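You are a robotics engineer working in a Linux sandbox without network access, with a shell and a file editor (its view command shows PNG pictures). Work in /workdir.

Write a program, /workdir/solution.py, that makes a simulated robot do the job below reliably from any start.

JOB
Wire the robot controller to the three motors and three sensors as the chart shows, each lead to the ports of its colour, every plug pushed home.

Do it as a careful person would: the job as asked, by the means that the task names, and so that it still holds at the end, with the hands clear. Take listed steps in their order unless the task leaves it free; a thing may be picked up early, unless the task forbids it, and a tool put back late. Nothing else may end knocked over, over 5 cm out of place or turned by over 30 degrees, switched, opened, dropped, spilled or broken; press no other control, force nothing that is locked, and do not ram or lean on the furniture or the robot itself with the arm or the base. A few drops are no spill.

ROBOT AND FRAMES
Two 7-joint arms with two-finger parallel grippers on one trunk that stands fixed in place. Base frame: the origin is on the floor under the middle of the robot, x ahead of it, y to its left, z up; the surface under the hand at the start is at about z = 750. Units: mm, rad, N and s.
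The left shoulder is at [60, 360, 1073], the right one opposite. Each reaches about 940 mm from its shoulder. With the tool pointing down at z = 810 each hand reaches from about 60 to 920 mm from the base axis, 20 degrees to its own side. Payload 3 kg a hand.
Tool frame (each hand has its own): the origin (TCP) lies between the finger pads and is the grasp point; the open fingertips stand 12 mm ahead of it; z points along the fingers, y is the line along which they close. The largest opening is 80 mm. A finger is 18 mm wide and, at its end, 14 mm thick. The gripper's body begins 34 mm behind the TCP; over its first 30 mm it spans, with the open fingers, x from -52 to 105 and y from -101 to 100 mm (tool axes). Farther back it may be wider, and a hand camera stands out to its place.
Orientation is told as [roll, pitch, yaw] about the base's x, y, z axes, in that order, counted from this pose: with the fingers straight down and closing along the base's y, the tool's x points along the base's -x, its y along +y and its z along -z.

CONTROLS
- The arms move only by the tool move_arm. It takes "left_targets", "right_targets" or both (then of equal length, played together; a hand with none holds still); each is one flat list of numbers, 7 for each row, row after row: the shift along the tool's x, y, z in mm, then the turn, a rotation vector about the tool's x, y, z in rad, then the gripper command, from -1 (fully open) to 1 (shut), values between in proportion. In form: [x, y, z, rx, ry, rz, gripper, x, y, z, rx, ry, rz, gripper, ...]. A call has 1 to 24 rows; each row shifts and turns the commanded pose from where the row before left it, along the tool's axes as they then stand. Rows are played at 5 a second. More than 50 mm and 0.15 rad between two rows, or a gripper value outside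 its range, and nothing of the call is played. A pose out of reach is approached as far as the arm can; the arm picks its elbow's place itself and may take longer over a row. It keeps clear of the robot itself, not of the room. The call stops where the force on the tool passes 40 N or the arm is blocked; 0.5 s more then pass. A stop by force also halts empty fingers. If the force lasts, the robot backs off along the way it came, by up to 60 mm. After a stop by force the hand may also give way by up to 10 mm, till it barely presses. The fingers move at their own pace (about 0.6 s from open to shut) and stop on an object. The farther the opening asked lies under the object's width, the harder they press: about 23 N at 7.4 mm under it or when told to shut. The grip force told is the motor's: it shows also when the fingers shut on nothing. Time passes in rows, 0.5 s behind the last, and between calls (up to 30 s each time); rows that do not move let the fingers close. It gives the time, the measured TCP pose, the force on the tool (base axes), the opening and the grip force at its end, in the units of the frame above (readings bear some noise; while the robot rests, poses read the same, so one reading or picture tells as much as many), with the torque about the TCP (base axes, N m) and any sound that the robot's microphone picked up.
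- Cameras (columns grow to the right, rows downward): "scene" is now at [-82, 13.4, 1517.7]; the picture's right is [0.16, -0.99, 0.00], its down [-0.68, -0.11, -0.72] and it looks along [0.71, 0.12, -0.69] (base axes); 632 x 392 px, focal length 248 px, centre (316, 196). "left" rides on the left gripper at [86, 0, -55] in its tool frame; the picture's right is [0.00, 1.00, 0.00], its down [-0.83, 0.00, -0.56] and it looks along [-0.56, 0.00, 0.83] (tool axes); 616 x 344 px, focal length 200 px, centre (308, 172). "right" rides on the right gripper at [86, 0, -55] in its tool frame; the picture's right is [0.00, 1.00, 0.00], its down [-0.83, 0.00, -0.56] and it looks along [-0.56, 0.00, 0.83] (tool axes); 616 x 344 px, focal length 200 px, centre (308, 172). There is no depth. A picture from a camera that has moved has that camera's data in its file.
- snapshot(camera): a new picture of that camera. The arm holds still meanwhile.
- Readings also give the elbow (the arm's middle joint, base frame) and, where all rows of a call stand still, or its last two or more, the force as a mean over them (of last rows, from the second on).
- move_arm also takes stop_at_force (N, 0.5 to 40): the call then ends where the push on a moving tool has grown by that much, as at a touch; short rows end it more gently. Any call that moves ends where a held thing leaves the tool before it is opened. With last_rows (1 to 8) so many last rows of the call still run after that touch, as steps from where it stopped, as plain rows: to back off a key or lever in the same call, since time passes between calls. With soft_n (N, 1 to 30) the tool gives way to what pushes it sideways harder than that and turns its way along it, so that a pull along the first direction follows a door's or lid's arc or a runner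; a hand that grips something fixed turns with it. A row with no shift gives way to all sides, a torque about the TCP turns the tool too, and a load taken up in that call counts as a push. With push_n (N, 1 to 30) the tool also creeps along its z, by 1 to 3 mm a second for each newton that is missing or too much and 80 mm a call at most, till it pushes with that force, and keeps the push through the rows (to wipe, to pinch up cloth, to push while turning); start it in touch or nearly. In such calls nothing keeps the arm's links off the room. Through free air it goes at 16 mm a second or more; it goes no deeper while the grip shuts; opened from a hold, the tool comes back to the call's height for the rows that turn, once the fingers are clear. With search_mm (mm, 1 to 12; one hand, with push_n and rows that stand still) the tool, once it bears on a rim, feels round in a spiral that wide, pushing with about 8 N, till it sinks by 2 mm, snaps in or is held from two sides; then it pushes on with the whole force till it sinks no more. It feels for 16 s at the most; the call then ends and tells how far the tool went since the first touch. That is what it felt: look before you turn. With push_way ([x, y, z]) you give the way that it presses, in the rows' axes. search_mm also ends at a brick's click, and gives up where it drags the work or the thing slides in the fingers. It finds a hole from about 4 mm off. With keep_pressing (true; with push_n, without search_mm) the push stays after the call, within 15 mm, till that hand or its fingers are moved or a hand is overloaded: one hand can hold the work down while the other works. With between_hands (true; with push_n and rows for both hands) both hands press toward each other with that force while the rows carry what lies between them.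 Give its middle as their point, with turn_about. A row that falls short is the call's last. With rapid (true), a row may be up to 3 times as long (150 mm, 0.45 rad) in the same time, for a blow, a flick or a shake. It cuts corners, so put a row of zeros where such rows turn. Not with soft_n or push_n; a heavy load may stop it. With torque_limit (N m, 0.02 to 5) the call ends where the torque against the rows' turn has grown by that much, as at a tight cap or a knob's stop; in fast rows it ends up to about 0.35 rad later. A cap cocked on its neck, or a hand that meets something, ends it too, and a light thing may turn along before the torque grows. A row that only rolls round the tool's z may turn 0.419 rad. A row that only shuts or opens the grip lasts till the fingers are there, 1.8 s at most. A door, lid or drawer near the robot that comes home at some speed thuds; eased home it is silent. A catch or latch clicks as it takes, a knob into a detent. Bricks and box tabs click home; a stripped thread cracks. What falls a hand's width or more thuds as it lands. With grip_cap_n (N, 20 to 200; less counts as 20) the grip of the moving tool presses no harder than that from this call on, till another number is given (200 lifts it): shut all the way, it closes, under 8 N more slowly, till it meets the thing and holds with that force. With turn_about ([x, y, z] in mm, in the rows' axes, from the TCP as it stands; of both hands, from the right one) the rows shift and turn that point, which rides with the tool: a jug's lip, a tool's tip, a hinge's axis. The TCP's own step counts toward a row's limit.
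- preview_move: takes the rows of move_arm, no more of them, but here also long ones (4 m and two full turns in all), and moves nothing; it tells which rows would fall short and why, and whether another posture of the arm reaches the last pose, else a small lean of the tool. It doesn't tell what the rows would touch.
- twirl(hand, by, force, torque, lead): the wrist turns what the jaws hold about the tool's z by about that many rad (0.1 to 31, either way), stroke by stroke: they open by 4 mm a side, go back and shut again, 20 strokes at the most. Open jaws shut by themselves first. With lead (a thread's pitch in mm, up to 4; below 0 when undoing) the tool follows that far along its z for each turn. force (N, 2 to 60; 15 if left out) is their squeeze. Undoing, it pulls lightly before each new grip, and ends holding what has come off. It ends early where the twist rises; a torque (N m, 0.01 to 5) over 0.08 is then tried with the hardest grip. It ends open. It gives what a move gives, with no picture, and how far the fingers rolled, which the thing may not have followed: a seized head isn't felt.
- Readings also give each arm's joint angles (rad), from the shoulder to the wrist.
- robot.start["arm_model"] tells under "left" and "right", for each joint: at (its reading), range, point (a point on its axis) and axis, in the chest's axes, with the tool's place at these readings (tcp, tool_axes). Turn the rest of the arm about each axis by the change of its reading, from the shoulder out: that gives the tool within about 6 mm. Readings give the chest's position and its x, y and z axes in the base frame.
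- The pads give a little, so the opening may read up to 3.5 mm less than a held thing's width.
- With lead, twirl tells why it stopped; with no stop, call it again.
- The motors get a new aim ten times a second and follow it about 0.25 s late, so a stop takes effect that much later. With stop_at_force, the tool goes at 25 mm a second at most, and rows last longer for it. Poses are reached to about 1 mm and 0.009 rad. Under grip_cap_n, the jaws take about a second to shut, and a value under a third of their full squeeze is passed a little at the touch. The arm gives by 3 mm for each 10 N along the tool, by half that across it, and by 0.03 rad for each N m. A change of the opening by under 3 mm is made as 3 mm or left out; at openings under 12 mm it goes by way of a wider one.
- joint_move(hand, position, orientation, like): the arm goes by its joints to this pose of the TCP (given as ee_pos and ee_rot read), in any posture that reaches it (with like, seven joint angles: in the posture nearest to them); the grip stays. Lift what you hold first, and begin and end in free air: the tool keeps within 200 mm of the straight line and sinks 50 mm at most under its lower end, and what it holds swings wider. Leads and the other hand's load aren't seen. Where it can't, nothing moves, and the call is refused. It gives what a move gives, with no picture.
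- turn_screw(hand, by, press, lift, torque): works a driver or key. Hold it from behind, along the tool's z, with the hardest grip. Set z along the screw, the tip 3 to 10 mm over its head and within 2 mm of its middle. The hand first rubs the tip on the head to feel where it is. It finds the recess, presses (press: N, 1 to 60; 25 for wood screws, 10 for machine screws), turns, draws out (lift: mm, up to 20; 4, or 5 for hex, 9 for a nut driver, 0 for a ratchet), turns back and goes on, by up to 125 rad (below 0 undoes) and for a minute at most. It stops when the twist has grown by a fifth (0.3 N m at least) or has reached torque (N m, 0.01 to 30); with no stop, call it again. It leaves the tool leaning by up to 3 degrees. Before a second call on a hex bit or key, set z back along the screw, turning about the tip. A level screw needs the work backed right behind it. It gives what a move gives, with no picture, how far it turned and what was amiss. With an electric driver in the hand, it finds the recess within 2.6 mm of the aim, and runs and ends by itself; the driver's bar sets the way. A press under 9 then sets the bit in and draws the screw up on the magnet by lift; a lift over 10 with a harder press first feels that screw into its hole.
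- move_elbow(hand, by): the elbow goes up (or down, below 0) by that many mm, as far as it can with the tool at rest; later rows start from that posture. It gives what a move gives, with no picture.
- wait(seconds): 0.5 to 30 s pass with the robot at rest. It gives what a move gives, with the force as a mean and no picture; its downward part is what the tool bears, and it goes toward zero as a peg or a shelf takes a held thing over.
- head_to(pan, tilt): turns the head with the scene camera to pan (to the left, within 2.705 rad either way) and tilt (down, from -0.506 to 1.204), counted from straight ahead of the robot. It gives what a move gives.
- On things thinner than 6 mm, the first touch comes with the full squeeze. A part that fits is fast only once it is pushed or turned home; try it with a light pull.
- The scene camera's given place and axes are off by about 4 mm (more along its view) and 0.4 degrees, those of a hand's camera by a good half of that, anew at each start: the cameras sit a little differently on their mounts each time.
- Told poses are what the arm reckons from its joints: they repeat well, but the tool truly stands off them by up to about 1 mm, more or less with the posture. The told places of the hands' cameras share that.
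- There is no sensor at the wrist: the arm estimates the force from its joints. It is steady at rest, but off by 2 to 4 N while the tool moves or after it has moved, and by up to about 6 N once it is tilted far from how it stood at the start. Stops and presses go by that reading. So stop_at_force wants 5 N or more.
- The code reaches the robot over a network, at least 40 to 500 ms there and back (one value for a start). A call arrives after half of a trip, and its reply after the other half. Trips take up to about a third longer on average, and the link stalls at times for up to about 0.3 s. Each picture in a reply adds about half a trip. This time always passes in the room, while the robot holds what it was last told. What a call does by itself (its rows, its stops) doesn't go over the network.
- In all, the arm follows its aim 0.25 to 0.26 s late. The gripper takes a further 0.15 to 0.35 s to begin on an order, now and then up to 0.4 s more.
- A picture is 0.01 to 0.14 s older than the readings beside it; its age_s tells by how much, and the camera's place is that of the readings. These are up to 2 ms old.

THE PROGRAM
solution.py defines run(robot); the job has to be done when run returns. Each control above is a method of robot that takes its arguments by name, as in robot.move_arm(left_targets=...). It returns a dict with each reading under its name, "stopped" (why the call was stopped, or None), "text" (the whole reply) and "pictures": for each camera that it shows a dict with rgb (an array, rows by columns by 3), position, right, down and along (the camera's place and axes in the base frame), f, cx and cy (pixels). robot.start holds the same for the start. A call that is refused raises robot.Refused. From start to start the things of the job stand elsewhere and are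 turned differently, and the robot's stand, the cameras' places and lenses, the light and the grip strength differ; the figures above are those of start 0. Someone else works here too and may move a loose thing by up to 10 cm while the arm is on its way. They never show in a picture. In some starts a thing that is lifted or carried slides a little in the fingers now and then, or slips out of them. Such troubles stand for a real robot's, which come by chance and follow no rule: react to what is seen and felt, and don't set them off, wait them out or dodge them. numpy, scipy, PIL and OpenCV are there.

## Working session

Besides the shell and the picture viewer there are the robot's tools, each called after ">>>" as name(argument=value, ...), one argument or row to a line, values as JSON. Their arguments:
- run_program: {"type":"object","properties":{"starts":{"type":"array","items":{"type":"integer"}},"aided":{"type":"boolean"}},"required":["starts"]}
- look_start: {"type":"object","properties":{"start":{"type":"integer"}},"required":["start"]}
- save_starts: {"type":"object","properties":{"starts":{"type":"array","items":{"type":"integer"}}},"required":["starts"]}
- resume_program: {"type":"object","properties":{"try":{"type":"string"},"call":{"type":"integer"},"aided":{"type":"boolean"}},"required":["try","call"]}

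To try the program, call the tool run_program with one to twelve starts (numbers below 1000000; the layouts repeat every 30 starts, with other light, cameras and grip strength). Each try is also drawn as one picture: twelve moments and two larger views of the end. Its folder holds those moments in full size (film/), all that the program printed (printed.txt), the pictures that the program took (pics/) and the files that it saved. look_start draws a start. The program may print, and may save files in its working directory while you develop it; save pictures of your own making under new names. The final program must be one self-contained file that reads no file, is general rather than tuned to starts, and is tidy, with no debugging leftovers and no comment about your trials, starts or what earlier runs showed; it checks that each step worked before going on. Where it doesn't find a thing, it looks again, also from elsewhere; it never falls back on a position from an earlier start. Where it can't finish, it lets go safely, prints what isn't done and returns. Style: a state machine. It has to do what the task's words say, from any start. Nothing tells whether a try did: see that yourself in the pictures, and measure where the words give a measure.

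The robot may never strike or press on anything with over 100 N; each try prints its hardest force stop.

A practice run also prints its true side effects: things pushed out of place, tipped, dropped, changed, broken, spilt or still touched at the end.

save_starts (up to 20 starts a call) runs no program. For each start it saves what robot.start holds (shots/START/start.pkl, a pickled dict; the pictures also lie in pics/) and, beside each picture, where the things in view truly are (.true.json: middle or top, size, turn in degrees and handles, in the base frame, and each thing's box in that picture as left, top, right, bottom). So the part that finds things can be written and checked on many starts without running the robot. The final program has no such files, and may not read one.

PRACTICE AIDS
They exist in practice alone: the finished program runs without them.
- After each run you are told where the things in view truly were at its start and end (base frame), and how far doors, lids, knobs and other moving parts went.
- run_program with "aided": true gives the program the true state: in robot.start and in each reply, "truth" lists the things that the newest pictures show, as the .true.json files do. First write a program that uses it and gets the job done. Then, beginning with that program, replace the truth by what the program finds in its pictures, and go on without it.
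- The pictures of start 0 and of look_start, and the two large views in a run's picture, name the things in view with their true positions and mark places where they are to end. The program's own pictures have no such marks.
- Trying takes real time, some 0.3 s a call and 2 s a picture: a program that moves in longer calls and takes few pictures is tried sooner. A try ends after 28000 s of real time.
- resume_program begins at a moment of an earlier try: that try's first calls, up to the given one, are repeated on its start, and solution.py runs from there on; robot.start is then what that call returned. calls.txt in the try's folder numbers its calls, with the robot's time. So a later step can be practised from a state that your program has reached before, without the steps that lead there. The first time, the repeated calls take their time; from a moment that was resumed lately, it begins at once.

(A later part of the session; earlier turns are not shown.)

```bash
cd /workdir && cat src/c_plug.py src/d_rig.py src/d_z_map.py
```

```text
# ---------------------------------------------------------------- plugs

KINDS = ("motor", "sensor")
PLUG_Z = BENCH_Z + 7.5
NOSE = 25.5
WIDTH = {"motor": 18.0, "sensor": 15.0}
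BODY = {"motor": (-12.5, 15.5), "sensor": (-13.0, 5.2)}
Plug = namedtuple("Plug", "kind colour pose score")


def turned(*sections):
    """Points of a round part, from (place along the axis, radius) pairs."""
    angles = np.linspace(0, 2 * np.pi, 20, endpoint=False)
    return np.array([[x, radius * np.cos(a), radius * np.sin(a)] for x, radius in sections for a in angles])


def squared(*sections):
    """Points of a square part, from (place along the axis, width, height, chamfer) sections."""
    return np.vstack([box([x], (cut_y - wide / 2, wide / 2 - cut_y), (cut_z - high / 2, high / 2 - cut_z))
                      for x, wide, high, chamfer in sections for cut_y, cut_z in ((0, chamfer), (chamfer, 0))])


def plug_shape(kind, colour):
    """Cable end, black boot, coloured body and nose."""
    back, front = BODY[kind]
    tail = [Part(turned((back - 26, 2.5), (back - 12, 2.5)), None), Part(turned((back - 12, 3), (back, 4.7)), "black")]
    if kind == "motor":
        body = squared((back, 14.6, 11.6, 0.6), (back + 1.7, 18, 15, 1.6), (front - 0.8, 18, 15, 1.6), (front, 16.4, 13.4, 1.1))
        return tail + [Part(body, colour), Part(squared((front, 11.5, 7.5, 0.5), (NOSE, 11.5, 7.5, 0.5)), "black")]
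    return tail + [Part(turned((back, 5.7), (back + 2.1, 7.5), (front, 7.5)), colour),
                   Part(turned((front, 7.5), (15.2, 7.5)), "metal"), Part(turned((15.2, 4.5), (NOSE, 4.5)), "metal")]


def rough_score(picture, kind, colour, poses):
    """How well lying plugs at these poses agree with the picture, judged on a few points."""
    def mean(tint, points):
        return picture.amount(tint, points @ poses[:, :3, :3].transpose(0, 2, 1) + poses[:, None, :3, 3]).mean(axis=1)

    back, front = BODY[kind]
    side = WIDTH[kind] / 2
    body = mean(colour, box(np.linspace(back + 2, front - 2, 5), (3 - side, 0, side - 3), [3]))
    beside = mean(colour, box(np.linspace(back, front, 4), (-side - 4, side + 4), [0]))
    boot = mean("black", box((-21, -18, -15.5), [0], [1]))
    cable = mean(colour, box((-28, -32, -36), [0], [0]))
    ahead = box((front + 5, front + 8), (-3, 0, 3), [3])
    nose = mean("black" if kind == "motor" else "metal", ahead) - mean(colour, ahead)
    return 3 * body - beside + boot + cable + 0.7 * nose


def fill(picture, shape, pose, colour):
    """The share of the parts' visible area that has their tint; None when little of the body shows."""
    hulls = [hull_of(picture, apply(pose, part.points)) for part in shape]
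    shares = []
    for part, hull in zip(shape, hulls):
        low, high = part.points.min(axis=0), part.points.max(axis=0)
        points = apply(pose, box(*(np.linspace(a, b, 7)[1:-1] for a, b in zip(low, high))))
        pixels = picture.project(points)
        keep = picture.shows(points) & (depth_inside(hull, pixels) > 0.7)
        if part.tint in COLOURS and keep.mean() < 0.4:
            return None
        for other in hulls:
            if other is not hull:
                keep &= depth_inside(other, pixels) < 0
        if part.tint and keep.sum() >= 6:
            covered = sum(picture.amount(c, points[keep]) for c in COLOURS if c != colour)
            found = np.minimum(picture.amount(part.tint, points[keep]) + 0.6 * covered, 1).mean()
            shares += [found] * (3 if part.tint in COLOURS else 1)
    return float(np.mean(shares)) if shares else None


def fit_plug(kind, colour, start, pictures, spread, reaches=(4, 3, 2, 2)):
    shape = plug_shape(kind, colour)
    pose, support = fit(shape, start, pictures, spread, reaches)
    fills = [share for share in (fill(picture, shape, pose, colour) for picture in pictures) if share is not None]
    return Plug(kind, colour, pose, support * np.mean(fills) if fills else 0.0)


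def thick_spots(picture, colour, window):
    """Places at plug height where the colour is too broad for a cable."""
    (near, far), (right, left) = window
    grid = np.stack(np.meshgrid(np.arange(near, far, 2.0), np.arange(right, left, 2.0), [PLUG_Z], indexing="ij"), -1)[:, :, 0]
    away = np.linalg.norm(grid - picture.place, axis=-1)
    seen = picture.shows(grid) & (away < 3.2 * (picture.place[2] - PLUG_Z))
    broad = cv2.GaussianBlur(picture.amount(colour, grid) * seen, None, 2.2)
    peaks = (broad > 0.7) & (broad >= cv2.dilate(broad, np.ones((7, 7), np.uint8)))
    return grid[peaks]


def distinct(plugs, least):
    """The plugs of at least that score, and of those at one place only the best."""
    kept = []
    for plug in sorted(plugs, key=lambda plug: -plug.score):
        if plug.score > least and all(np.linalg.norm((plug.pose - other.pose)[:3, 3]) > 13 for other in kept):
            kept.append(plug)
    return kept


def find_plugs(picture, window, colours=COLOURS):
    """The plugs that lie on the bench within the window (x range, y range)."""
    turns = np.array([frame(turn=euler(yaw=yaw)) for yaw in np.linspace(0, 2 * np.pi, 30, endpoint=False)])
    offsets = box((-6, -3, 0, 3, 6), (-6, -3, 0, 3, 6), [0])
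    found = []
    for colour in colours:
        for spot in thick_spots(picture, colour, window):
            poses = np.repeat(turns, len(offsets), axis=0)
            poses[:, :3, 3] = spot + np.tile(offsets, (len(turns), 1))
            for kind in KINDS:
                scores = rough_score(picture, kind, colour, poses)
                if scores.max() > 3.4:
                    found.append(fit_plug(kind, colour, poses[scores.argmax()], [picture], [4, 4, 1.5, 0.1, 0.05, 0.2]))
    return distinct(found, 0.2)


def gather_plugs(pictures, window):
    """The plugs found in any of the pictures, each fitted to all the pictures that show it."""
    found = sorted((plug for picture in pictures for plug in find_plugs(picture, window)), key=lambda plug: -plug.score)
    plugs, tried = [], []
    for plug in found:
        if any(other[:2] == plug[:2] and np.linalg.norm((other.pose - plug.pose)[:3, 3]) < 8 for other in tried):
            continue
        tried.append(plug)
        views = sorted(pictures, key=lambda picture: np.linalg.norm(picture.place - plug.pose[:3, 3]))[:2]
        plugs.append(fit_plug(plug.kind, plug.colour, plug.pose, views, [4, 4, 3, 0.15, 0.1, 0.15]))
    return distinct(plugs, 0.25)


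# ---------------------------------------------------------------- the controller, motors and sensors

LABEL_RISE = 23.2
HOME = 16.0
HOLE = {"motor": box([0], (-6.5, 6.5), (-4.5, 4.5)), "sensor": turned((0, 5.0))}


@dataclass(eq=False)
class Port:
    kind: str
    colour: str
    pose: np.ndarray
    on_controller: bool
    wired: bool = False
    misses: int = 0

    def seat(self, short=0.0):
        """The pose of a plug that is that far short of home."""
        return self.pose @ frame([-HOME - short, 0, 0])

    def __str__(self):
        return f"{self.colour} {self.kind} lead at the {'controller' if self.on_controller else self.kind}"


def label_shape(colour):
    return [Part(box([0], (-11, 11), (LABEL_RISE - 7.5, LABEL_RISE + 7.5)), colour)]


def label_spots(pictures, colour):
    """Places of ports whose label would explain a patch of this colour in the pictures."""
    xs, ys = np.arange(560.0, 960.0, 4.0), np.arange(-700.0, 700.0, 2.0)
    heights = PORT_Z + LABEL_RISE + np.array([-11.5, -4.5, 0, 4.5, 11.5])
    grid = np.stack(np.meshgrid(xs, ys, heights, indexing="ij"), -1)
    total, views = 0.0, 0.0
    for picture in pictures:
        amount = picture.amount(colour, grid)
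        band, border = amount[..., 1:4].mean(axis=-1), amount[..., [0, 4]].mean(axis=-1)
        inside = np.mean([np.roll(band, k, axis=1) for k in (-4, -3, 3, 4)], axis=0)
        beside = np.mean([np.roll(band, k, axis=1) for k in (-8, 8)], axis=0)
        offset = grid[:, :, 2] - picture.place
        seen = picture.shows(grid[:, :, 2]) & (np.abs(offset[..., 1]) < 1.1 * offset[..., 0])
        seen = uniform_filter1d(seen.astype(float), 13, axis=1) > 0.99
        total = total + seen * (inside - beside - uniform_filter1d(border, 9, axis=1))
        views = views + seen
    response = cv2.GaussianBlur((total / (views + 0.3)).astype(np.float32), None, 1.0)
    peaks = (response > 0.25) & (response >= cv2.dilate(response, np.ones((15, 15), np.uint8)))
    return [(response[i, j], np.array([xs[i], ys[j], PORT_Z])) for i, j in zip(*np.nonzero(peaks))]


def squareness(pictures, pose):
    """How much darker the corners of a square hole at this port are than its surroundings."""
    shares = []
    for picture in pictures:
        def light(points):
            return picture.read(picture.rgb, picture.project(apply(pose, points))).mean()

        if picture.shows(apply(pose, box([0], (-9, 9), (-7, 7)))).all():
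            shares.append((light(box([0], (-3, 3), (-5.5, 5.5))) - light(box([0], (-5.3, 5.3), (-2, 2))))
                          / light(box([0], (-9, 9), (-7, 7))))
    return np.mean(shares) if shares else 0.0


def find_ports(pictures):
    """The twelve ports from left to right, or None unless all are found."""
    spots = {colour: label_spots(pictures, colour) for colour in COLOURS}

    def along_line(x, slope):
        near = {colour: [spot for spot in spots[colour] if abs(spot[1][0] - x - slope * spot[1][1]) < 14] for colour in COLOURS}
        return [(colour, *spot) for colour in COLOURS for spot in sorted(near[colour], key=lambda s: -s[0])[:4]]

    row = max((along_line(x, slope) for x in np.arange(560, 960, 5) for slope in np.linspace(-0.2, 0.2, 11)),
              key=lambda labels: sum(response for _, response, _ in labels))
    if len(row) < 12:
        return None
    row.sort(key=lambda label: -label[2][1])
    colours, places = [label[0] for label in row], np.array([label[2] for label in row])
    if any(set(colours[first:first + 3]) != set(COLOURS) for first in (0, 3, 6, 9)):
        return None
    for spread in ([5, 3, 0.5], [0.3, 2, 0.5]):
        slope, x = np.polyfit(places[:, 1], places[:, 0], 1)
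        starts = [frame([x + slope * y, y, PORT_Z], euler(yaw=-np.arctan(slope))) for y in places[:, 1]]
        poses = [fit(label_shape(colour), start, pictures, spread + [1e-4] * 3, (4, 3, 2)).pose
                 for colour, start in zip(colours, starts)]
        places = np.array([pose[:3, 3] for pose in poses])
    square = np.array([squareness(pictures, pose) for pose in poses])
    kinds = KINDS if square[:6].sum() > square[6:].sum() else KINDS[::-1]
    return [Port(kinds[index // 6], colour, pose, 3 <= index < 9) for index, (colour, pose) in enumerate(zip(colours, poses))]


# ---------------------------------------------------------------- where the cables run

class CableMap:
    """Where the cables of each colour lie, seen from above; carved out of several pictures."""

    CELL = 2.0
    LEVELS = BENCH_Z + np.arange(2.5, 52, 3.0)

    def __init__(self, pictures, window, plugs):
        self.corner = np.array(window)[:, 0]
        xs, ys = (np.arange(low, high, self.CELL) for low, high in window)
        points = np.stack(np.meshgrid(xs, ys, self.LEVELS, indexing="ij"), -1).reshape(-1, 3)
        views, votes = np.zeros(len(points)), np.zeros((len(points), len(COLOURS)))
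        for picture in pictures:
            covered = np.zeros(picture.hidden.shape, np.uint8)
            for plug in plugs:
                for part in plug_shape(plug.kind, plug.colour)[1:]:
                    cv2.fillConvexPoly(covered, np.round(hull_of(picture, apply(plug.pose, part.points))[1]).astype(np.int32), 1)
            covered = cv2.dilate(covered, np.ones((5, 5), np.uint8))
            tints = cv2.dilate(np.dstack([picture.tint(colour) for colour in COLOURS]), np.ones((2, 2), np.uint8))
            pixels = picture.project(points)
            telling = picture.shows(points) & (picture.read(covered, pixels) == 0)
            tinted = picture.read(tints, pixels + 0.5) > 0.35
            keep = ~telling | tinted.any(axis=1)
            points, views, votes = points[keep], (views + telling)[keep], (votes + tinted * telling[:, None])[keep]
        cells = np.round((points[:, :2] - self.corner) / self.CELL).astype(int)
        enough = np.where(points[:, 2] < BENCH_Z + 4, 1, 2)
        self.tops = {}
        for colour, count in zip(COLOURS, votes.T):
            cable = (count >= enough) & (count > 0.55 * views)
            self.tops[colour] = np.zeros((len(xs), len(ys)), np.float32)
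            np.maximum.at(self.tops[colour], tuple(cells[cable].T), points[cable, 2] - BENCH_Z)

    def top(self, colour, points):
        """How high over the bench a cable of that colour runs at these points; 0 where there is none."""
        layer = self.tops[colour]
        cells = np.round((points[..., :2] - self.corner) / self.CELL).astype(int).clip(0, np.array(layer.shape) - 1)
        return layer[cells[..., 0], cells[..., 1]]
```

```bash
cd /workdir && cat src/e_arm.py src/f_plan.py src/g_job.py
```

```text
# ---------------------------------------------------------------- arms

SHOULDER = np.array([60.0, 360.0, 1073.0])
SHUT, WIDE = 0.0, 80.0


class Arm:
    """One arm with its gripper and camera."""

    def __init__(self, robot, side):
        self.robot, self.side = robot, side
        self.sign = 1 if side == "left" else -1
        self.mount = MOUNT
        self.parked = False
        self.read(robot.start)
        self.asked = WIDE

    def read(self, reply):
        self.pose = frame(reply[f"{self.side}_ee_pos"], euler(*reply[f"{self.side}_ee_rot"]) @ FINGERS_DOWN)
        self.force = np.array(reply[f"{self.side}_contact_force"], float)
        self.opening = reply[f"{self.side}_width"]
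        self.stopped = reply["stopped"]
        self.heard = " ".join(line for line in reply["text"].splitlines() if line.startswith("heard"))

    def margin(self, pose):
        """How far the wrist would stay within the arm's reach."""
        reach = pose[:3, 3] - 207 * pose[:3, 2] - SHOULDER * [1, self.sign, 1]
        along = reach @ pose[:3, 2]
        return 719 - np.hypot(along, np.sqrt(reach @ reach - along ** 2) - 88)

    def play(self, rows, **options):
        for first in range(0, len(rows), 24):
            targets = [float(value) for row in rows[first:first + 24] for value in (*row, 1 - self.asked / 40)]
            self.read(self.robot.move_arm(**{f"{self.side}_targets": targets}, **options))
            if self.stopped:
                return False
        return True

    def move(self, *poses, opening=None, step=45.0, touch=None):
        """Go straight through the poses; True if nothing stopped the hand. touch: the force that stops it."""
        self.asked = self.asked if opening is None else opening
        self.parked = False
        rows, here = [], self.pose
        for pose in poses:
            shift, turn = (pose - here)[:3, 3], untwist(invert(here) @ pose)[3:]
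            count = int(max(1, np.ceil(np.linalg.norm(shift) / step), np.ceil(np.linalg.norm(turn) / 0.12)))
            for done in range(count):
                axes = here[:3, :3] @ Rotation.from_rotvec(turn * done / count).as_matrix()
                rows.append(np.r_[shift @ axes, turn] / count)
            here = pose
        return self.play(rows, **({} if touch is None else {"stop_at_force": touch}))

    def grip(self, opening):
        self.asked = opening
        self.play([np.zeros(6)] * 2)

    def miss(self, pose):
        return np.linalg.norm((self.pose - pose)[:3, 3])

    def above(self, height):
        """The present pose, raised to that height if it is lower."""
        return shifted(self.pose, [0, 0, max(0.0, height - self.pose[2, 3])])

    def look(self):
        return Picture(self.robot.snapshot(camera=self.side)["pictures"][self.side], self.mount, self.opening)

    def park(self):
        if not self.parked:
            self.move(self.above(BENCH_Z + 170), hand_pose([450, 480 * self.sign, BENCH_Z + 280]))
            self.parked = True


# ---------------------------------------------------------------- choosing a grasp

LEAN = np.radians(18)
RIG_HEIGHT = 100.0
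HAND_HULL = np.vstack([box(np.linspace(-20, 20, 9), np.linspace(-100, 100, 41), [-34]),
                       box((-52, -40, -28), (-15, 0, 15), [-47])])
Grasp = namedtuple("Grasp", "cost arm pose opening")


def grasp_pose(point, yaw, lean):
    """The hand over a point on the bench, its fingertips just clear of the top."""
    return hand_pose([point[0], point[1], BENCH_Z + 1.2 + 9 * np.sin(lean) + 12 * np.cos(lean)], yaw, lean)


def clutter(pictures, points):
    """From 0 to 1 for each point: every picture that shows it has a lead there."""
    amounts = np.array([np.where(picture.shows(points), picture.amount("lead", points), 2.0) for picture in pictures])
    return np.where(amounts.min(axis=0) > 1, 0.0, amounts.min(axis=0))


def rig_clearance(pose, opening, ports):
    """The least gap between the hand and the rig with the plugs that are in it."""
    points = apply(invert(ports[0].pose) @ pose, np.vstack([HAND_HULL] + finger_parts(opening)))
    span = apply(invert(ports[0].pose), ports[-1].pose[:3, 3])[1]
    beyond = np.max([-points[:, 0], points[:, 1] - 40, span - 40 - points[:, 1],
                     points[:, 2] + PORT_Z - BENCH_Z - RIG_HEIGHT], axis=0)
    gap = beyond.min()
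    for port in ports:
        if port.wired:
            offset = points - apply(invert(ports[0].pose), port.pose[:3, 3])
            for length, radius in ((29, 10), (45, 4)):
                nearest = np.clip(offset[:, :1], -length, 0) * [1, 0, 0]
                gap = min(gap, np.linalg.norm(offset - nearest, axis=1).min() - radius)
    return gap


def crowding(pose, width, opening, pictures, others):
    """How much lies where the fingers come down and close: about 1 for a cable across one of them."""
    ground = frame([*pose[:2, 3], BENCH_Z], euler(yaw=heading(pose @ frame(turn=FINGERS_DOWN))))
    across = np.arange(width / 2 + 2.5, opening / 2 + 15.5, 1.5)
    points = apply(ground, box(np.arange(-6, 13, 2.0), np.r_[-across, across], np.arange(2.5, 48, 3.0)))
    filled = clutter(pictures, points)
    for other in others:
        local = apply(invert(other.pose), points)
        filled = np.maximum(filled, (np.abs(local[:, 0]) < NOSE) & (np.hypot(local[:, 1], local[:, 2]) < np.where(
            np.abs(local[:, 0] - 1.5) < 14, WIDTH[other.kind] / 2 + 0.5, 5)))
    return filled.reshape(-1, 16).max(axis=1).sum() * 3.0 / 90


def plug_grasp(plug, port, arms, ports, pictures, others):
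    """The best way to take the plug to the port, if there is one."""
    options = []
    for back, extra in product((2, 5, 8), (12, 8, 5)):
        opening = WIDTH[plug.kind] + extra
        point = apply(plug.pose, [-back, 0, 0])
        crowd = crowding(grasp_pose(point, heading(plug.pose), LEAN), WIDTH[plug.kind], opening, pictures, others)
        for lean in np.radians([18, 22, 25]):
            pose = grasp_pose(point, heading(plug.pose), lean)
            if rig_clearance(pose, opening, ports) < 3:
                continue
            pushed = port.seat(-6) @ invert(frame(plug.pose[:3, 3], euler(yaw=heading(plug.pose)))) @ pose
            for arm in arms:
                margin = min(arm.margin(pose), arm.margin(pushed))
                if margin > 6:
                    cost = crowd + 0.02 * (back - 2) + 0.02 * (12 - extra) + (lean - LEAN) + 0.3 * ramp(margin, 40, 6)
                    options.append(Grasp(cost, arm, pose, opening))
    return min(options, key=lambda grasp: grasp.cost, default=None)


# ---------------------------------------------------------------- the job

class State(Enum):
    CALIBRATE = auto()
    FIND_RIG = auto()
    SURVEY = auto()
    GRASP = auto()
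    CARRY = auto()
    INSERT = auto()
    RELEASE = auto()
    PUT_DOWN = auto()
    FINISH = auto()
    DONE = auto()


HOVER = 55.0
TRAVEL_Z = BENCH_Z + 130


class Wiring:
    """The state machine: each state is a method that returns the next state."""

    def __init__(self, robot):
        self.robot = robot
        self.arms = [Arm(robot, "left"), Arm(robot, "right")]
        self.ports = []
        self.pictures, self.plugs = [], []
        self.plug = self.port = self.plan = self.arm = self.held = None
        self.rounds = 0

    def run(self):
        state = State.CALIBRATE
        while state is not State.DONE:
            state = getattr(self, state.name.lower())()

    def use(self, arm):
        """Make this the working arm, with the other out of its way."""
        for other in self.arms:
            if other is not arm:
                other.park()
        self.arm = arm
        return arm

    def look_from(self, arm, pose):
        self.use(arm).move(arm.above(TRAVEL_Z), pose, opening=WIDE)
        return arm.look()

    def window(self):
        xs, ys = np.array([port.pose[:2, 3] for port in self.ports]).T
        return (xs.mean() - 420, xs.mean() - 10), (ys.min() - 260, ys.max() + 260)

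    def calibrate(self):
        for arm in self.arms:
            found = find_mount(Picture(self.robot.start["pictures"][arm.side], MOUNT, arm.opening))
            arm.mount = found.pose
        return State.FIND_RIG

    def find_rig(self):
        pictures = []
        for x, ys in ((570, (330, 90)), (610, (210, -20, 450)), (520, (270, 30))):
            for arm, y in product(self.arms, ys):
                pictures.append(self.look_from(arm, hand_pose([x, y * arm.sign, BENCH_Z + 190], 0, np.radians(25))))
            self.ports = find_ports(pictures) or []
            if self.ports:
                return State.SURVEY
        return State.FINISH

    def survey(self):
        self.rounds += 1
        waiting = [port for port in self.ports if not port.wired]
        if not waiting or self.rounds > 13:
            return State.FINISH
        kind = waiting[0].kind
        half = [port for port in self.ports if port.kind == kind]
        arm = self.arms[0 if half[0] is self.ports[0] else 1]
        self.pictures = []
        for index, y in enumerate(np.linspace(half[0].pose[1, 3] + 10, half[-1].pose[1, 3] - 10, 5)):
            away, lean = ((125, 4), (215, -8))[index % 2]
            pose = hand_pose([half[0].pose[0, 3] - away, y, BENCH_Z + 175], 0, np.radians(lean))
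            while arm.margin(pose) < 20:
                pose = shifted(pose, [-5, 10 * arm.sign, 0])
            self.pictures.append(self.look_from(arm, pose))
        self.plugs = gather_plugs(self.pictures, self.window())
        options = []
        for colour in COLOURS:
            free = [port for port in waiting if (port.kind, port.colour) == (kind, colour)]
            ends = [plug for plug in self.plugs if plug[:2] == (kind, colour)][:len(free)]
            for plug, port in zip(sorted(ends, key=lambda plug: -plug.pose[1, 3]), free):
                grasp = plug_grasp(plug, port, self.arms, self.ports, self.pictures, [p for p in self.plugs if p is not plug])
                if grasp:
                    order = 0.0 if len(free) == 1 else 0.3 + 0.15 * port.on_controller
                    options.append((grasp.cost + order + 0.5 * port.misses, plug, port, grasp))
        if not options:
            for port in waiting:
                if port.kind == kind:
                    port.wired = True
            return State.SURVEY
        _, self.plug, self.port, self.plan = min(options, key=lambda option: option[0])
        return State.GRASP

    def grasp(self):
        arm, plug = self.use(self.plan.arm), self.plug
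        self.port.misses += 1
        arm.move(arm.above(TRAVEL_Z), shifted(self.plan.pose, [0, 0, 110]), shifted(self.plan.pose, [0, 0, HOVER]), opening=self.plan.opening + 10)
        picture = arm.look()
        seen = fit_plug(plug.kind, plug.colour, plug.pose, [picture], [2, 3, 1.5, 0.1, 0.05, 0.1], (7, 5, 4, 3, 2))
        if seen.score < 0.25:
            return State.SURVEY
        plan = plug_grasp(seen, self.port, [arm], self.ports, self.pictures + [picture], [p for p in self.plugs if p is not plug])
        if not plan:
            return State.SURVEY
        self.plug, self.plan = seen, plan
        arm.move(shifted(plan.pose, [0, 0, HOVER - 10]), opening=plan.opening)
        arm.move(plan.pose, step=5, touch=8)
        if arm.pose[2, 3] - plan.pose[2, 3] < 6:
            arm.grip(SHUT)
            if -1.6 < arm.opening - WIDTH[plug.kind] < 0.6:
                self.held = invert(plan.pose) @ frame(seen.pose[:3, 3] + (plan.pose - arm.pose)[:3, 3], euler(yaw=heading(seen.pose)))
                return State.CARRY
            arm.grip(plan.opening)
        arm.move(shifted(arm.pose, [0, 0, HOVER]), step=15)
        return State.SURVEY

    def carry(self):
        arm, port = self.arm, self.port
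        entry = port.seat(42) @ invert(self.held)
        height = entry[2, 3] + 18
        back = max(0.0, arm.pose[0, 3] - entry[0, 3] + 10)
        low = shifted(arm.pose, [-back, 0, 4])
        if not arm.move(low, shifted(low, [0, 0, height - low[2, 3]]), shifted(entry, [0, 0, 18]), entry, port.seat(26) @ invert(self.held), step=20, touch=14):
            return State.PUT_DOWN
        return State.INSERT

    def sight(self):
        """Look at the held plug and the port; gives the port's pose as this arm sees it, or None."""
        arm, port = self.arm, self.port
        picture = arm.look()
        plug = fit_plug(port.kind, port.colour, picture.tool @ self.held, [picture], [4, 0.5, 3, 0.02, 0.1, 0.01], (7, 6, 5, 4, 3, 2, 2))
        label = fit(label_shape(port.colour), port.pose, [picture], [2, 3, 2, 1e-4, 1e-4, 1e-4], (7, 5, 3, 2))
        if plug.score < 0.3 or label.support < 0.4:
            return None
        self.held = invert(picture.tool) @ plug.pose
        return arm.pose @ invert(picture.tool) @ label.pose

    def insert(self):
        arm, port = self.arm, self.port
        for _ in range(3):
            for _ in range(4):
                target = self.sight()
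                if target is None:
                    return State.PUT_DOWN
                ready = target @ frame([-NOSE - 4, 0, 0]) @ invert(self.held)
                error = untwist(invert(ready @ self.held) @ arm.pose @ self.held)
                if abs(error[0]) < 3 and np.hypot(*error[1:3]) < 0.7 and np.linalg.norm(error[3:]) < 0.025:
                    break
                arm.move(ready, step=4, touch=10)
            arm.move(target @ frame([-HOME + 8, 0, 0]) @ invert(self.held), step=1.0, touch=20)
            if "snap" in arm.heard:
                return State.RELEASE
            arm.move(target @ frame([-NOSE - 8, 0, 0]) @ invert(self.held), step=4)
        return State.PUT_DOWN

    def release(self):
        arm, port = self.arm, self.port
        way = port.pose[:3, 0]
        for _ in range(3):
            push = -arm.force @ way
            if push < 4:
                break
            arm.move(shifted(arm.pose, -way * push / 4))
        arm.grip(arm.opening + 3.5)
        arm.move(shifted(arm.pose, [0, 0, 22]), shifted(arm.pose, -20 * way + [0, 0, 60]), step=8)
        port.wired = True
        return State.SURVEY

    def put_down(self):
        arm = self.arm
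        spot = min(arm.pose[0, 3], self.port.pose[0, 3] - 110)
        arm.move(shifted(arm.pose, [spot - arm.pose[0, 3], 0, 0]), step=10, touch=14)
        arm.move(shifted(arm.pose, [0, 0, self.plan.pose[2, 3] + 1 - arm.pose[2, 3]]), step=10, touch=8)
        arm.grip(arm.opening + 8)
        arm.move(shifted(arm.pose, [0, 0, HOVER]), step=15)
        return State.SURVEY

    def finish(self):
        for arm in self.arms:
            arm.park()
        return State.DONE


def run(robot):
    Wiring(robot).run()
```

```bash
cd /workdir && cat dbg.py dev.py lg.py pv.py build.sh; cat /tmp/t8.py
```

```text
# ======== dev only
import pickle as _pk, functools as _ft
np.set_printoptions(precision=1, suppress=True, linewidth=220)
LOG = open("log.txt", "w")
def log(*a):
    print(*a, file=LOG); LOG.flush()
def ps(p):
    e = np.degrees(Rotation.from_matrix(p[:3, :3]).as_euler("xyz"))
    return f"({p[0,3]:.1f},{p[1,3]:.1f},{p[2,3]:.1f}|r{e[0]:.0f} p{e[1]:.0f} y{e[2]:.0f})"
def hs(p): return ps(p @ frame(turn=FINGERS_DOWN))
CALL = [0]; LAST = {}; SHOTS = []
_play = Arm.play
def play(self, rows, **o):
    ok = _play(self, rows, **o); CALL[0] += (len(rows) + 23) // 24
    log(f"     {self.side[0]} {len(rows)}r {o.get('stop_at_force','')} ->", hs(self.pose), "F", self.force, "w", self.opening, "t", LAST.get("time"), self.heard, (self.stopped or "")[:75], LAST.get("extra", ""))
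    return ok
Arm.play = play
_read = Arm.read
def read(self, reply):
    _read(self, reply); LAST["time"] = reply["time"]
    LAST["extra"] = " | ".join(l[:110] for l in reply["text"].splitlines() if not l.startswith(("left_", "right_", "left joints", "right joints", "chest", "head pan", "time", "heard", "stopped")))
Arm.read = read
def look(self):
    r = self.robot.snapshot(camera=self.side); CALL[0] += 1
    shot = r["pictures"][self.side]
    p = Picture(shot, self.mount, self.opening); p.n = len(SHOTS); p.truth = r.get("truth")
    SHOTS.append(1)
    _pk.dump(dict(shot=shot, mount=self.mount, opening=self.opening, truth=p.truth), open(f"p{p.n:03d}.pkl", "wb"))
    log(f"     pic {p.n}")
    return p
Arm.look = look
_fp = fit_plug
QUIET = [0]
def fit_plug(kind, colour, start, pictures, *a, **k):
    r = _fp(kind, colour, start, pictures, *a, **k)
    if not QUIET[0]: log(f"     fit {colour} {kind} {ps(r.pose)} score {r.score:.2f} moved", untwist(invert(start) @ r.pose)[:3])
    return r
def _quiet(f):
    def g(*a, **k):
        QUIET[0] += 1
        try: return f(*a, **k)
        finally: QUIET[0] -= 1
    return g
find_plugs = _quiet(find_plugs)
_gp = _quiet(gather_plugs)
def gather_plugs(*a, **k):
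    r = _gp(*a, **k)
    for p in sorted(r, key=lambda p: -p.pose[1, 3]): log(f"   plug {p.colour} {p.kind} {ps(p.pose)} {p.score:.2f}")
    return r
_pg = plug_grasp
def plug_grasp(plug, port, *a, **k):
    g = _pg(plug, port, *a, **k)
    log(f"   option {plug.pose[:2,3]} -> {port}:", g and f"{g.cost:.2f} {g.arm.side} {hs(g.pose)} open {g.opening}")
    return g
SEQ = []
def _wrap(name):
    f = getattr(Wiring, name)
    def g(self):
        log(f"{name.upper()} call {CALL[0]} t {LAST.get('time')}", self.port if name not in ("survey", "finish") else "")
        r = f(self)
        if name == "find_rig": log("  ports", [(p.colour[0] + p.kind[0], p.pose[:2, 3].round(1).tolist()) for p in self.ports])
        SEQ.append(name[:2] + (f"[{self.port.colour[0]}{self.port.kind[0]}{'C' if self.port.on_controller else 'D'}]" if name == "grasp" else ""))
        return r
    setattr(Wiring, name, g)
for _s in State:
    if _s is not State.DONE: _wrap(_s.name.lower())
_sight = Wiring.sight
def sight(self):
    t = _sight(self)
    if t is not None:
        e = untwist(invert(t) @ self.arm.pose @ self.held @ frame([NOSE, 0, 0]))
        log("     sight nose", e[:3], "deg", np.degrees(e[3:]), "port", t[:3, 3], "held", ps(frame(turn=euler(0, -LEAN, 0) @ FINGERS_DOWN) @ self.held))
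    return t
Wiring.sight = sight
_run = run
def run(robot):
    try: _run(robot)
    finally:
        s = " ".join(SEQ).replace(" ca in re", "+").replace("su ", "")
        log(s); print(s)
import glob, pickle, json, numpy as np, cv2
from mont import mont
def src(names=None):
    return ''.join(open(f).read() for f in sorted(glob.glob('/workdir/src/*.py')))
exec(src())
np.set_printoptions(precision=2,suppress=True,linewidth=200)
def show(pic,items,centre=None,half=(40,30),zoom=6,gam=0.8):
    """items: list of (world points, colour); crop about centre, flipped upright"""
    im=(np.clip(pic.rgb/1.9,0,1)**gam*255).astype(np.uint8)
    if centre is None: x0=y0=0; H,W=im.shape[:2]
    else:
        c=pic.project(centre).astype(int); W,H=2*half[0],2*half[1]
        x0=int(np.clip(c[0]-half[0],0,616-W)); y0=int(np.clip(c[1]-half[1],0,344-H))
    im=cv2.resize(im[y0:y0+H,x0:x0+W],None,fx=zoom,fy=zoom,interpolation=cv2.INTER_CUBIC)
    for X,col in items:
        for q in (pic.project(X).reshape(-1,2)+0.5-[x0,y0])*zoom-0.5:
            cv2.circle(im,tuple(np.round(q).astype(int).tolist()),1 if zoom>2 else 0,col,-1)
    return np.ascontiguousarray(im[::-1,::-1])
def items(shape,pose,pic,trace=None,col=(255,255,255)):
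    return [(apply(pose,p),col) for p,n,t in (trace or outline)(shape,pose,pic)]
def survey(st):
    import glob
    d=glob.glob(f'/workdir/runs/010_start{st}/survey.pkl')[0]
    S=pickle.load(open(d,'rb'))
    s0=pickle.load(open(f'/workdir/shots/{st}/start.pkl','rb'))
    mounts={h:find_mount(Picture(s0['pictures'][h],MOUNT,80.0)).pose for h in ('left','right')}
    for s in S: s['P']=Picture(s['pic'],mounts[s['hand']],s['read'][s['hand']+'_width'])
    return S
def tintmap(p):
    im=np.zeros(p.rgb.shape,np.float32)
    for n,c in dict(red=(255,0,0),yellow=(255,255,0),blue=(0,100,255),bench=(0,90,0),black=(120,0,120)).items():
        im+=p.tint(n)[...,None]*np.array(c)
    im[p.hidden>0]=im[p.hidden>0]*0.5+60
    return np.ascontiguousarray(np.clip(im,0,255).astype(np.uint8)[::-1,::-1])
def rundir(run,st): return glob.glob(f'/workdir/runs/{int(run):03d}_start{st}*')[0] if not glob.glob(f'/workdir/runs/{int(run):03d}_start{st}') else f'/workdir/runs/{int(run):03d}_start{st}'
def pic(run,st,n):
    d=pickle.load(open(f'{rundir(run,st)}/p{n:03d}.pkl','rb'))
    p=Picture(d['shot'],d['mount'],d['opening']); p.truth=d['truth']; p.raw=d['shot']['rgb']; return p
def truth(p,name='plug'):
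    t=p.truth['things'] if isinstance(p.truth,dict) else p.truth
    return [(x['name'],x['centre'],x.get('yaw',-90)+90,x.get('tilt')) for x in t if name in x['name']]
import re
def surveys(run,st):
    """list of (call, [pic numbers]) for each SURVEY; and ports"""
    out=[];state=None;ports=None
    for l in open(rundir(run,st)+'/log.txt'):
        m=re.match(r'([A-Z_]+) call (\d+)',l)
        if m:
            state=m.group(1)
            if state=='SURVEY': out.append((int(m.group(2)),[]))
        if l.startswith('  ports'): ports=eval(l[7:])
        m=re.match(r'     pic (\d+)',l)
        if m and state=='SURVEY': out[-1][1].append(int(m.group(1)))
    C={'r':'red','y':'yellow','b':'blue'};K={'m':'motor','s':'sensor'}
    return out,[Port(K[n[1]],C[n[0]],frame([*xy,PORT_Z]),3<=i<9) for i,(n,xy) in enumerate(ports)]
RGB={'red':(255,40,40),'yellow':(255,230,0),'blue':(60,120,255)}
def mapimg(M,plugs=(),zoom=3,pts=()):
    im=np.zeros(M.tops['red'].shape+(3,),np.float32)+25
    for c in COLOURS:
        t=M.tops[c]; im+=(t>0)[...,None]*np.array(RGB[c])*0.6+(t[...,None]/50)*110
    im=cv2.resize(np.clip(im,0,255).astype(np.uint8),None,fx=zoom,fy=zoom,interpolation=cv2.INTER_NEAREST)
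    px=lambda X:(((np.asarray(X)[...,:2]-M.corner)/M.CELL+0.5)*zoom)[...,::-1].round().astype(np.int32)
    for p in plugs:
        for part in plug_shape(p.kind,p.colour)[1:]:
            cv2.polylines(im,[cv2.convexHull(px(apply(p.pose,part.points)))],True,RGB[p.colour],1)
    for X,col in pts:
        for q in px(X).reshape(-1,2): cv2.circle(im,tuple(q.tolist()),1,col,-1)
    return np.ascontiguousarray(im[::-1,::-1])
import sys,re
# lg.py run start from to  : compact log (drops survey moves)
import glob
f=glob.glob(f'/workdir/runs/{int(sys.argv[1]):03d}_start{sys.argv[2]}*/log.txt')[0]
a=int(sys.argv[3]) if len(sys.argv)>3 else 0; b=int(sys.argv[4]) if len(sys.argv)>4 else 10**6
st='';c=0
for l in open(f):
    m=re.match(r'([A-Z_]+) call (\d+)',l)
    if m: st=m.group(1); c=int(m.group(2))
    if not a<=c<=b: continue
    if st=='SURVEY' and (re.match(r'     [lr] ',l) and 'heard' not in l and 'stopped' not in l): continue
    l=l.rstrip().replace('the force on the tool changed by as much as','TOUCH').replace(' lead at the','').replace('-0 ','0 ').replace('     ','  ')
    l=re.sub(r' \| ?(left|right)_mean force: \[[^]]*\]','',l)
    print(l[:190])
import sys
from dev import *
# pv.py run:start:n,n,n ... [-s scale] [-c cols]
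a=sys.argv[1:]; sc=1.25; cols=2
if '-s' in a: i=a.index('-s'); sc=float(a[i+1]); del a[i:i+2]
if '-c' in a: i=a.index('-c'); cols=int(a[i+1]); del a[i:i+2]
ims=[];lab=[]
for x in a:
    r,s,ns=x.split(':')
    for n in ns.split(','):
        n=int(n)
        if n<0: n+=len(glob.glob(rundir(r,s)+'/p[0-9]*.pkl'))
        ims.append(pic(r,s,n).raw[::-1,::-1]); lab.append(f'{s}:{n}')
mont(ims,cols,'v/a.png',sc,lab)
#!/bin/bash
# build.sh [dev|final] [extra files]
cd /workdir
if [ "$1" = final ]; then cat src/*.py > solution.py; else shift; cat src/*.py dbg.py "$@" > solution.py; fi
python -m py_compile solution.py && wc -l solution.py
from dev import *
import time
ims=[];lab=[]
for st,ks in ((1,(2,4,7,8,11)),(2,(0,4,8))):
    S,ports=surveys(13,st)
    for k in ks:
        P=[pic(13,st,n) for n in S[k][1]]
        x=ports[0].pose[0,3]; y=np.mean([p.place[1] for p in P])
        win=((x-330,x-8),(y-300,y+300))
        t=time.time(); plugs=gather_plugs(P,win); t1=time.time()-t
        seated=[fit_plug(p.kind,p.colour,p.seat(),P,[2,2,1,.01,.01,.01]) for p in ports]
        print(st,k,[f'{q.score:.2f}:{p.pose[0,3]-q.pose[0,3]:.0f}' for p,q in zip(ports,seated)])
        seated=[q for q in seated if q.score>0.3]
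        t=time.time(); M=CableMap(P,win,plugs+seated); print('   time',round(t1,1),round(time.time()-t,1))
        ims+=[P[2].raw[::-1,::-1],mapimg(M,plugs+seated,2)]; lab+=[f'{st}:{k}','']
mont(ims[:8],2,'v/a.png',1.2,lab[:8]);mont(ims[8:],2,'v/b.png',1.2,lab[8:])
```

View /workdir/start0/pics/000_scene.png

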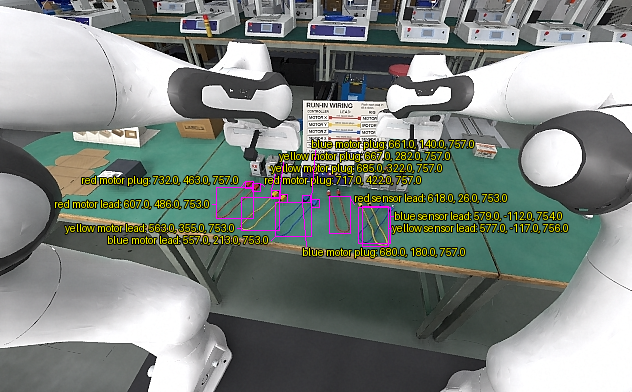

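```bash
cd /workdir && cp /tmp/t8.py t8.py && python t8.py && nproc && cat mont.py && ls runs | tail -20
```

```text
1 2 ['0.59:15', '0.00:15', '0.00:15', '0.59:15', '0.03:21', '0.02:20', '0.00:13', '0.01:14', '0.02:15', '0.02:13', '0.01:16', '0.00:19']
   time 1.9 0.5
1 4 ['0.60:15', '0.48:16', '0.57:16', '0.61:15', '0.03:20', '0.03:20', '0.00:14', '0.00:15', '0.02:15', '0.01:13', '0.01:16', '0.00:19']
   time 1.5 0.6
1 7 ['0.58:15', '0.48:16', '0.56:16', '0.58:18', '0.03:21', '0.50:15', '0.01:15', '0.00:14', '0.02:15', '0.01:14', '0.01:16', '0.00:20']
   time 1.2 0.5
1 8 ['0.61:15', '0.50:16', '0.54:17', '0.02:20', '0.04:21', '0.43:16', '0.01:16', '0.01:13', '0.02:14', '0.01:14', '0.02:21', '0.00:19']
   time 1.7 0.5
1 11 ['0.64:15', '0.58:15', '0.59:17', '0.01:19', '0.02:21', '0.62:15', '0.01:20', '0.51:14', '0.01:15', '0.49:15', '0.02:15', '0.01:19']
   time 1.8 0.5
2 0 ['0.00:17', '0.00:17', '0.00:15', '0.02:24', '0.03:25', '0.02:24', '0.01:13', '0.01:14', '0.03:14', '0.02:20', '0.03:20', '0.01:20']
   time 2.5 0.5
2 4 ['0.55:17', '0.00:16', '0.56:17', '0.55:17', '0.03:24', '0.57:16', '0.01:13', '0.01:14', '0.02:15', '0.02:19', '0.03:20', '0.01:20']
   time 1.3 0.5
2 8 ['0.54:17', '0.00:17', '0.52:17', '0.56:17', '0.02:23', '0.53:16', '0.01:14', '0.01:14', '0.03:14', '0.02:20', '0.01:20', '0.01:20']
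   time 1.3 0.5
2
import pickle, cv2, numpy as np, sys
def load(f):
    r=pickle.load(open(f,'rb')); return list(r['pictures'].values())[0] if len(r['pictures'])==1 else r['pictures']
def mont(ims,cols,out,scale=1,labels=None):
    L=[]
    for i,im in enumerate(ims):
        im=cv2.resize(np.ascontiguousarray(im),None,fx=scale,fy=scale,interpolation=cv2.INTER_CUBIC)
        if labels is not None: cv2.putText(im,str(labels[i]),(5,20),0,0.6,(255,0,255),2)
        L.append(im)
    H=max(i.shape[0] for i in L);W=max(i.shape[1] for i in L)
    L=[np.pad(i,((0,H-i.shape[0]),(0,W-i.shape[1]),(0,0))) for i in L]
    while len(L)%cols: L.append(np.zeros_like(L[0]))
    M=np.vstack([np.hstack(L[i:i+cols]) for i in range(0,len(L),cols)])
    cv2.imwrite(out,M[:,:,::-1])
003_start0
004_start0
005_start0
006_start0
007_start0
008_start0
009_start0
010_start1
010_start12
010_start2
010_start23
010_start25
011_start0
012_start0
012_start1
012_start2
013_start1
013_start2
```

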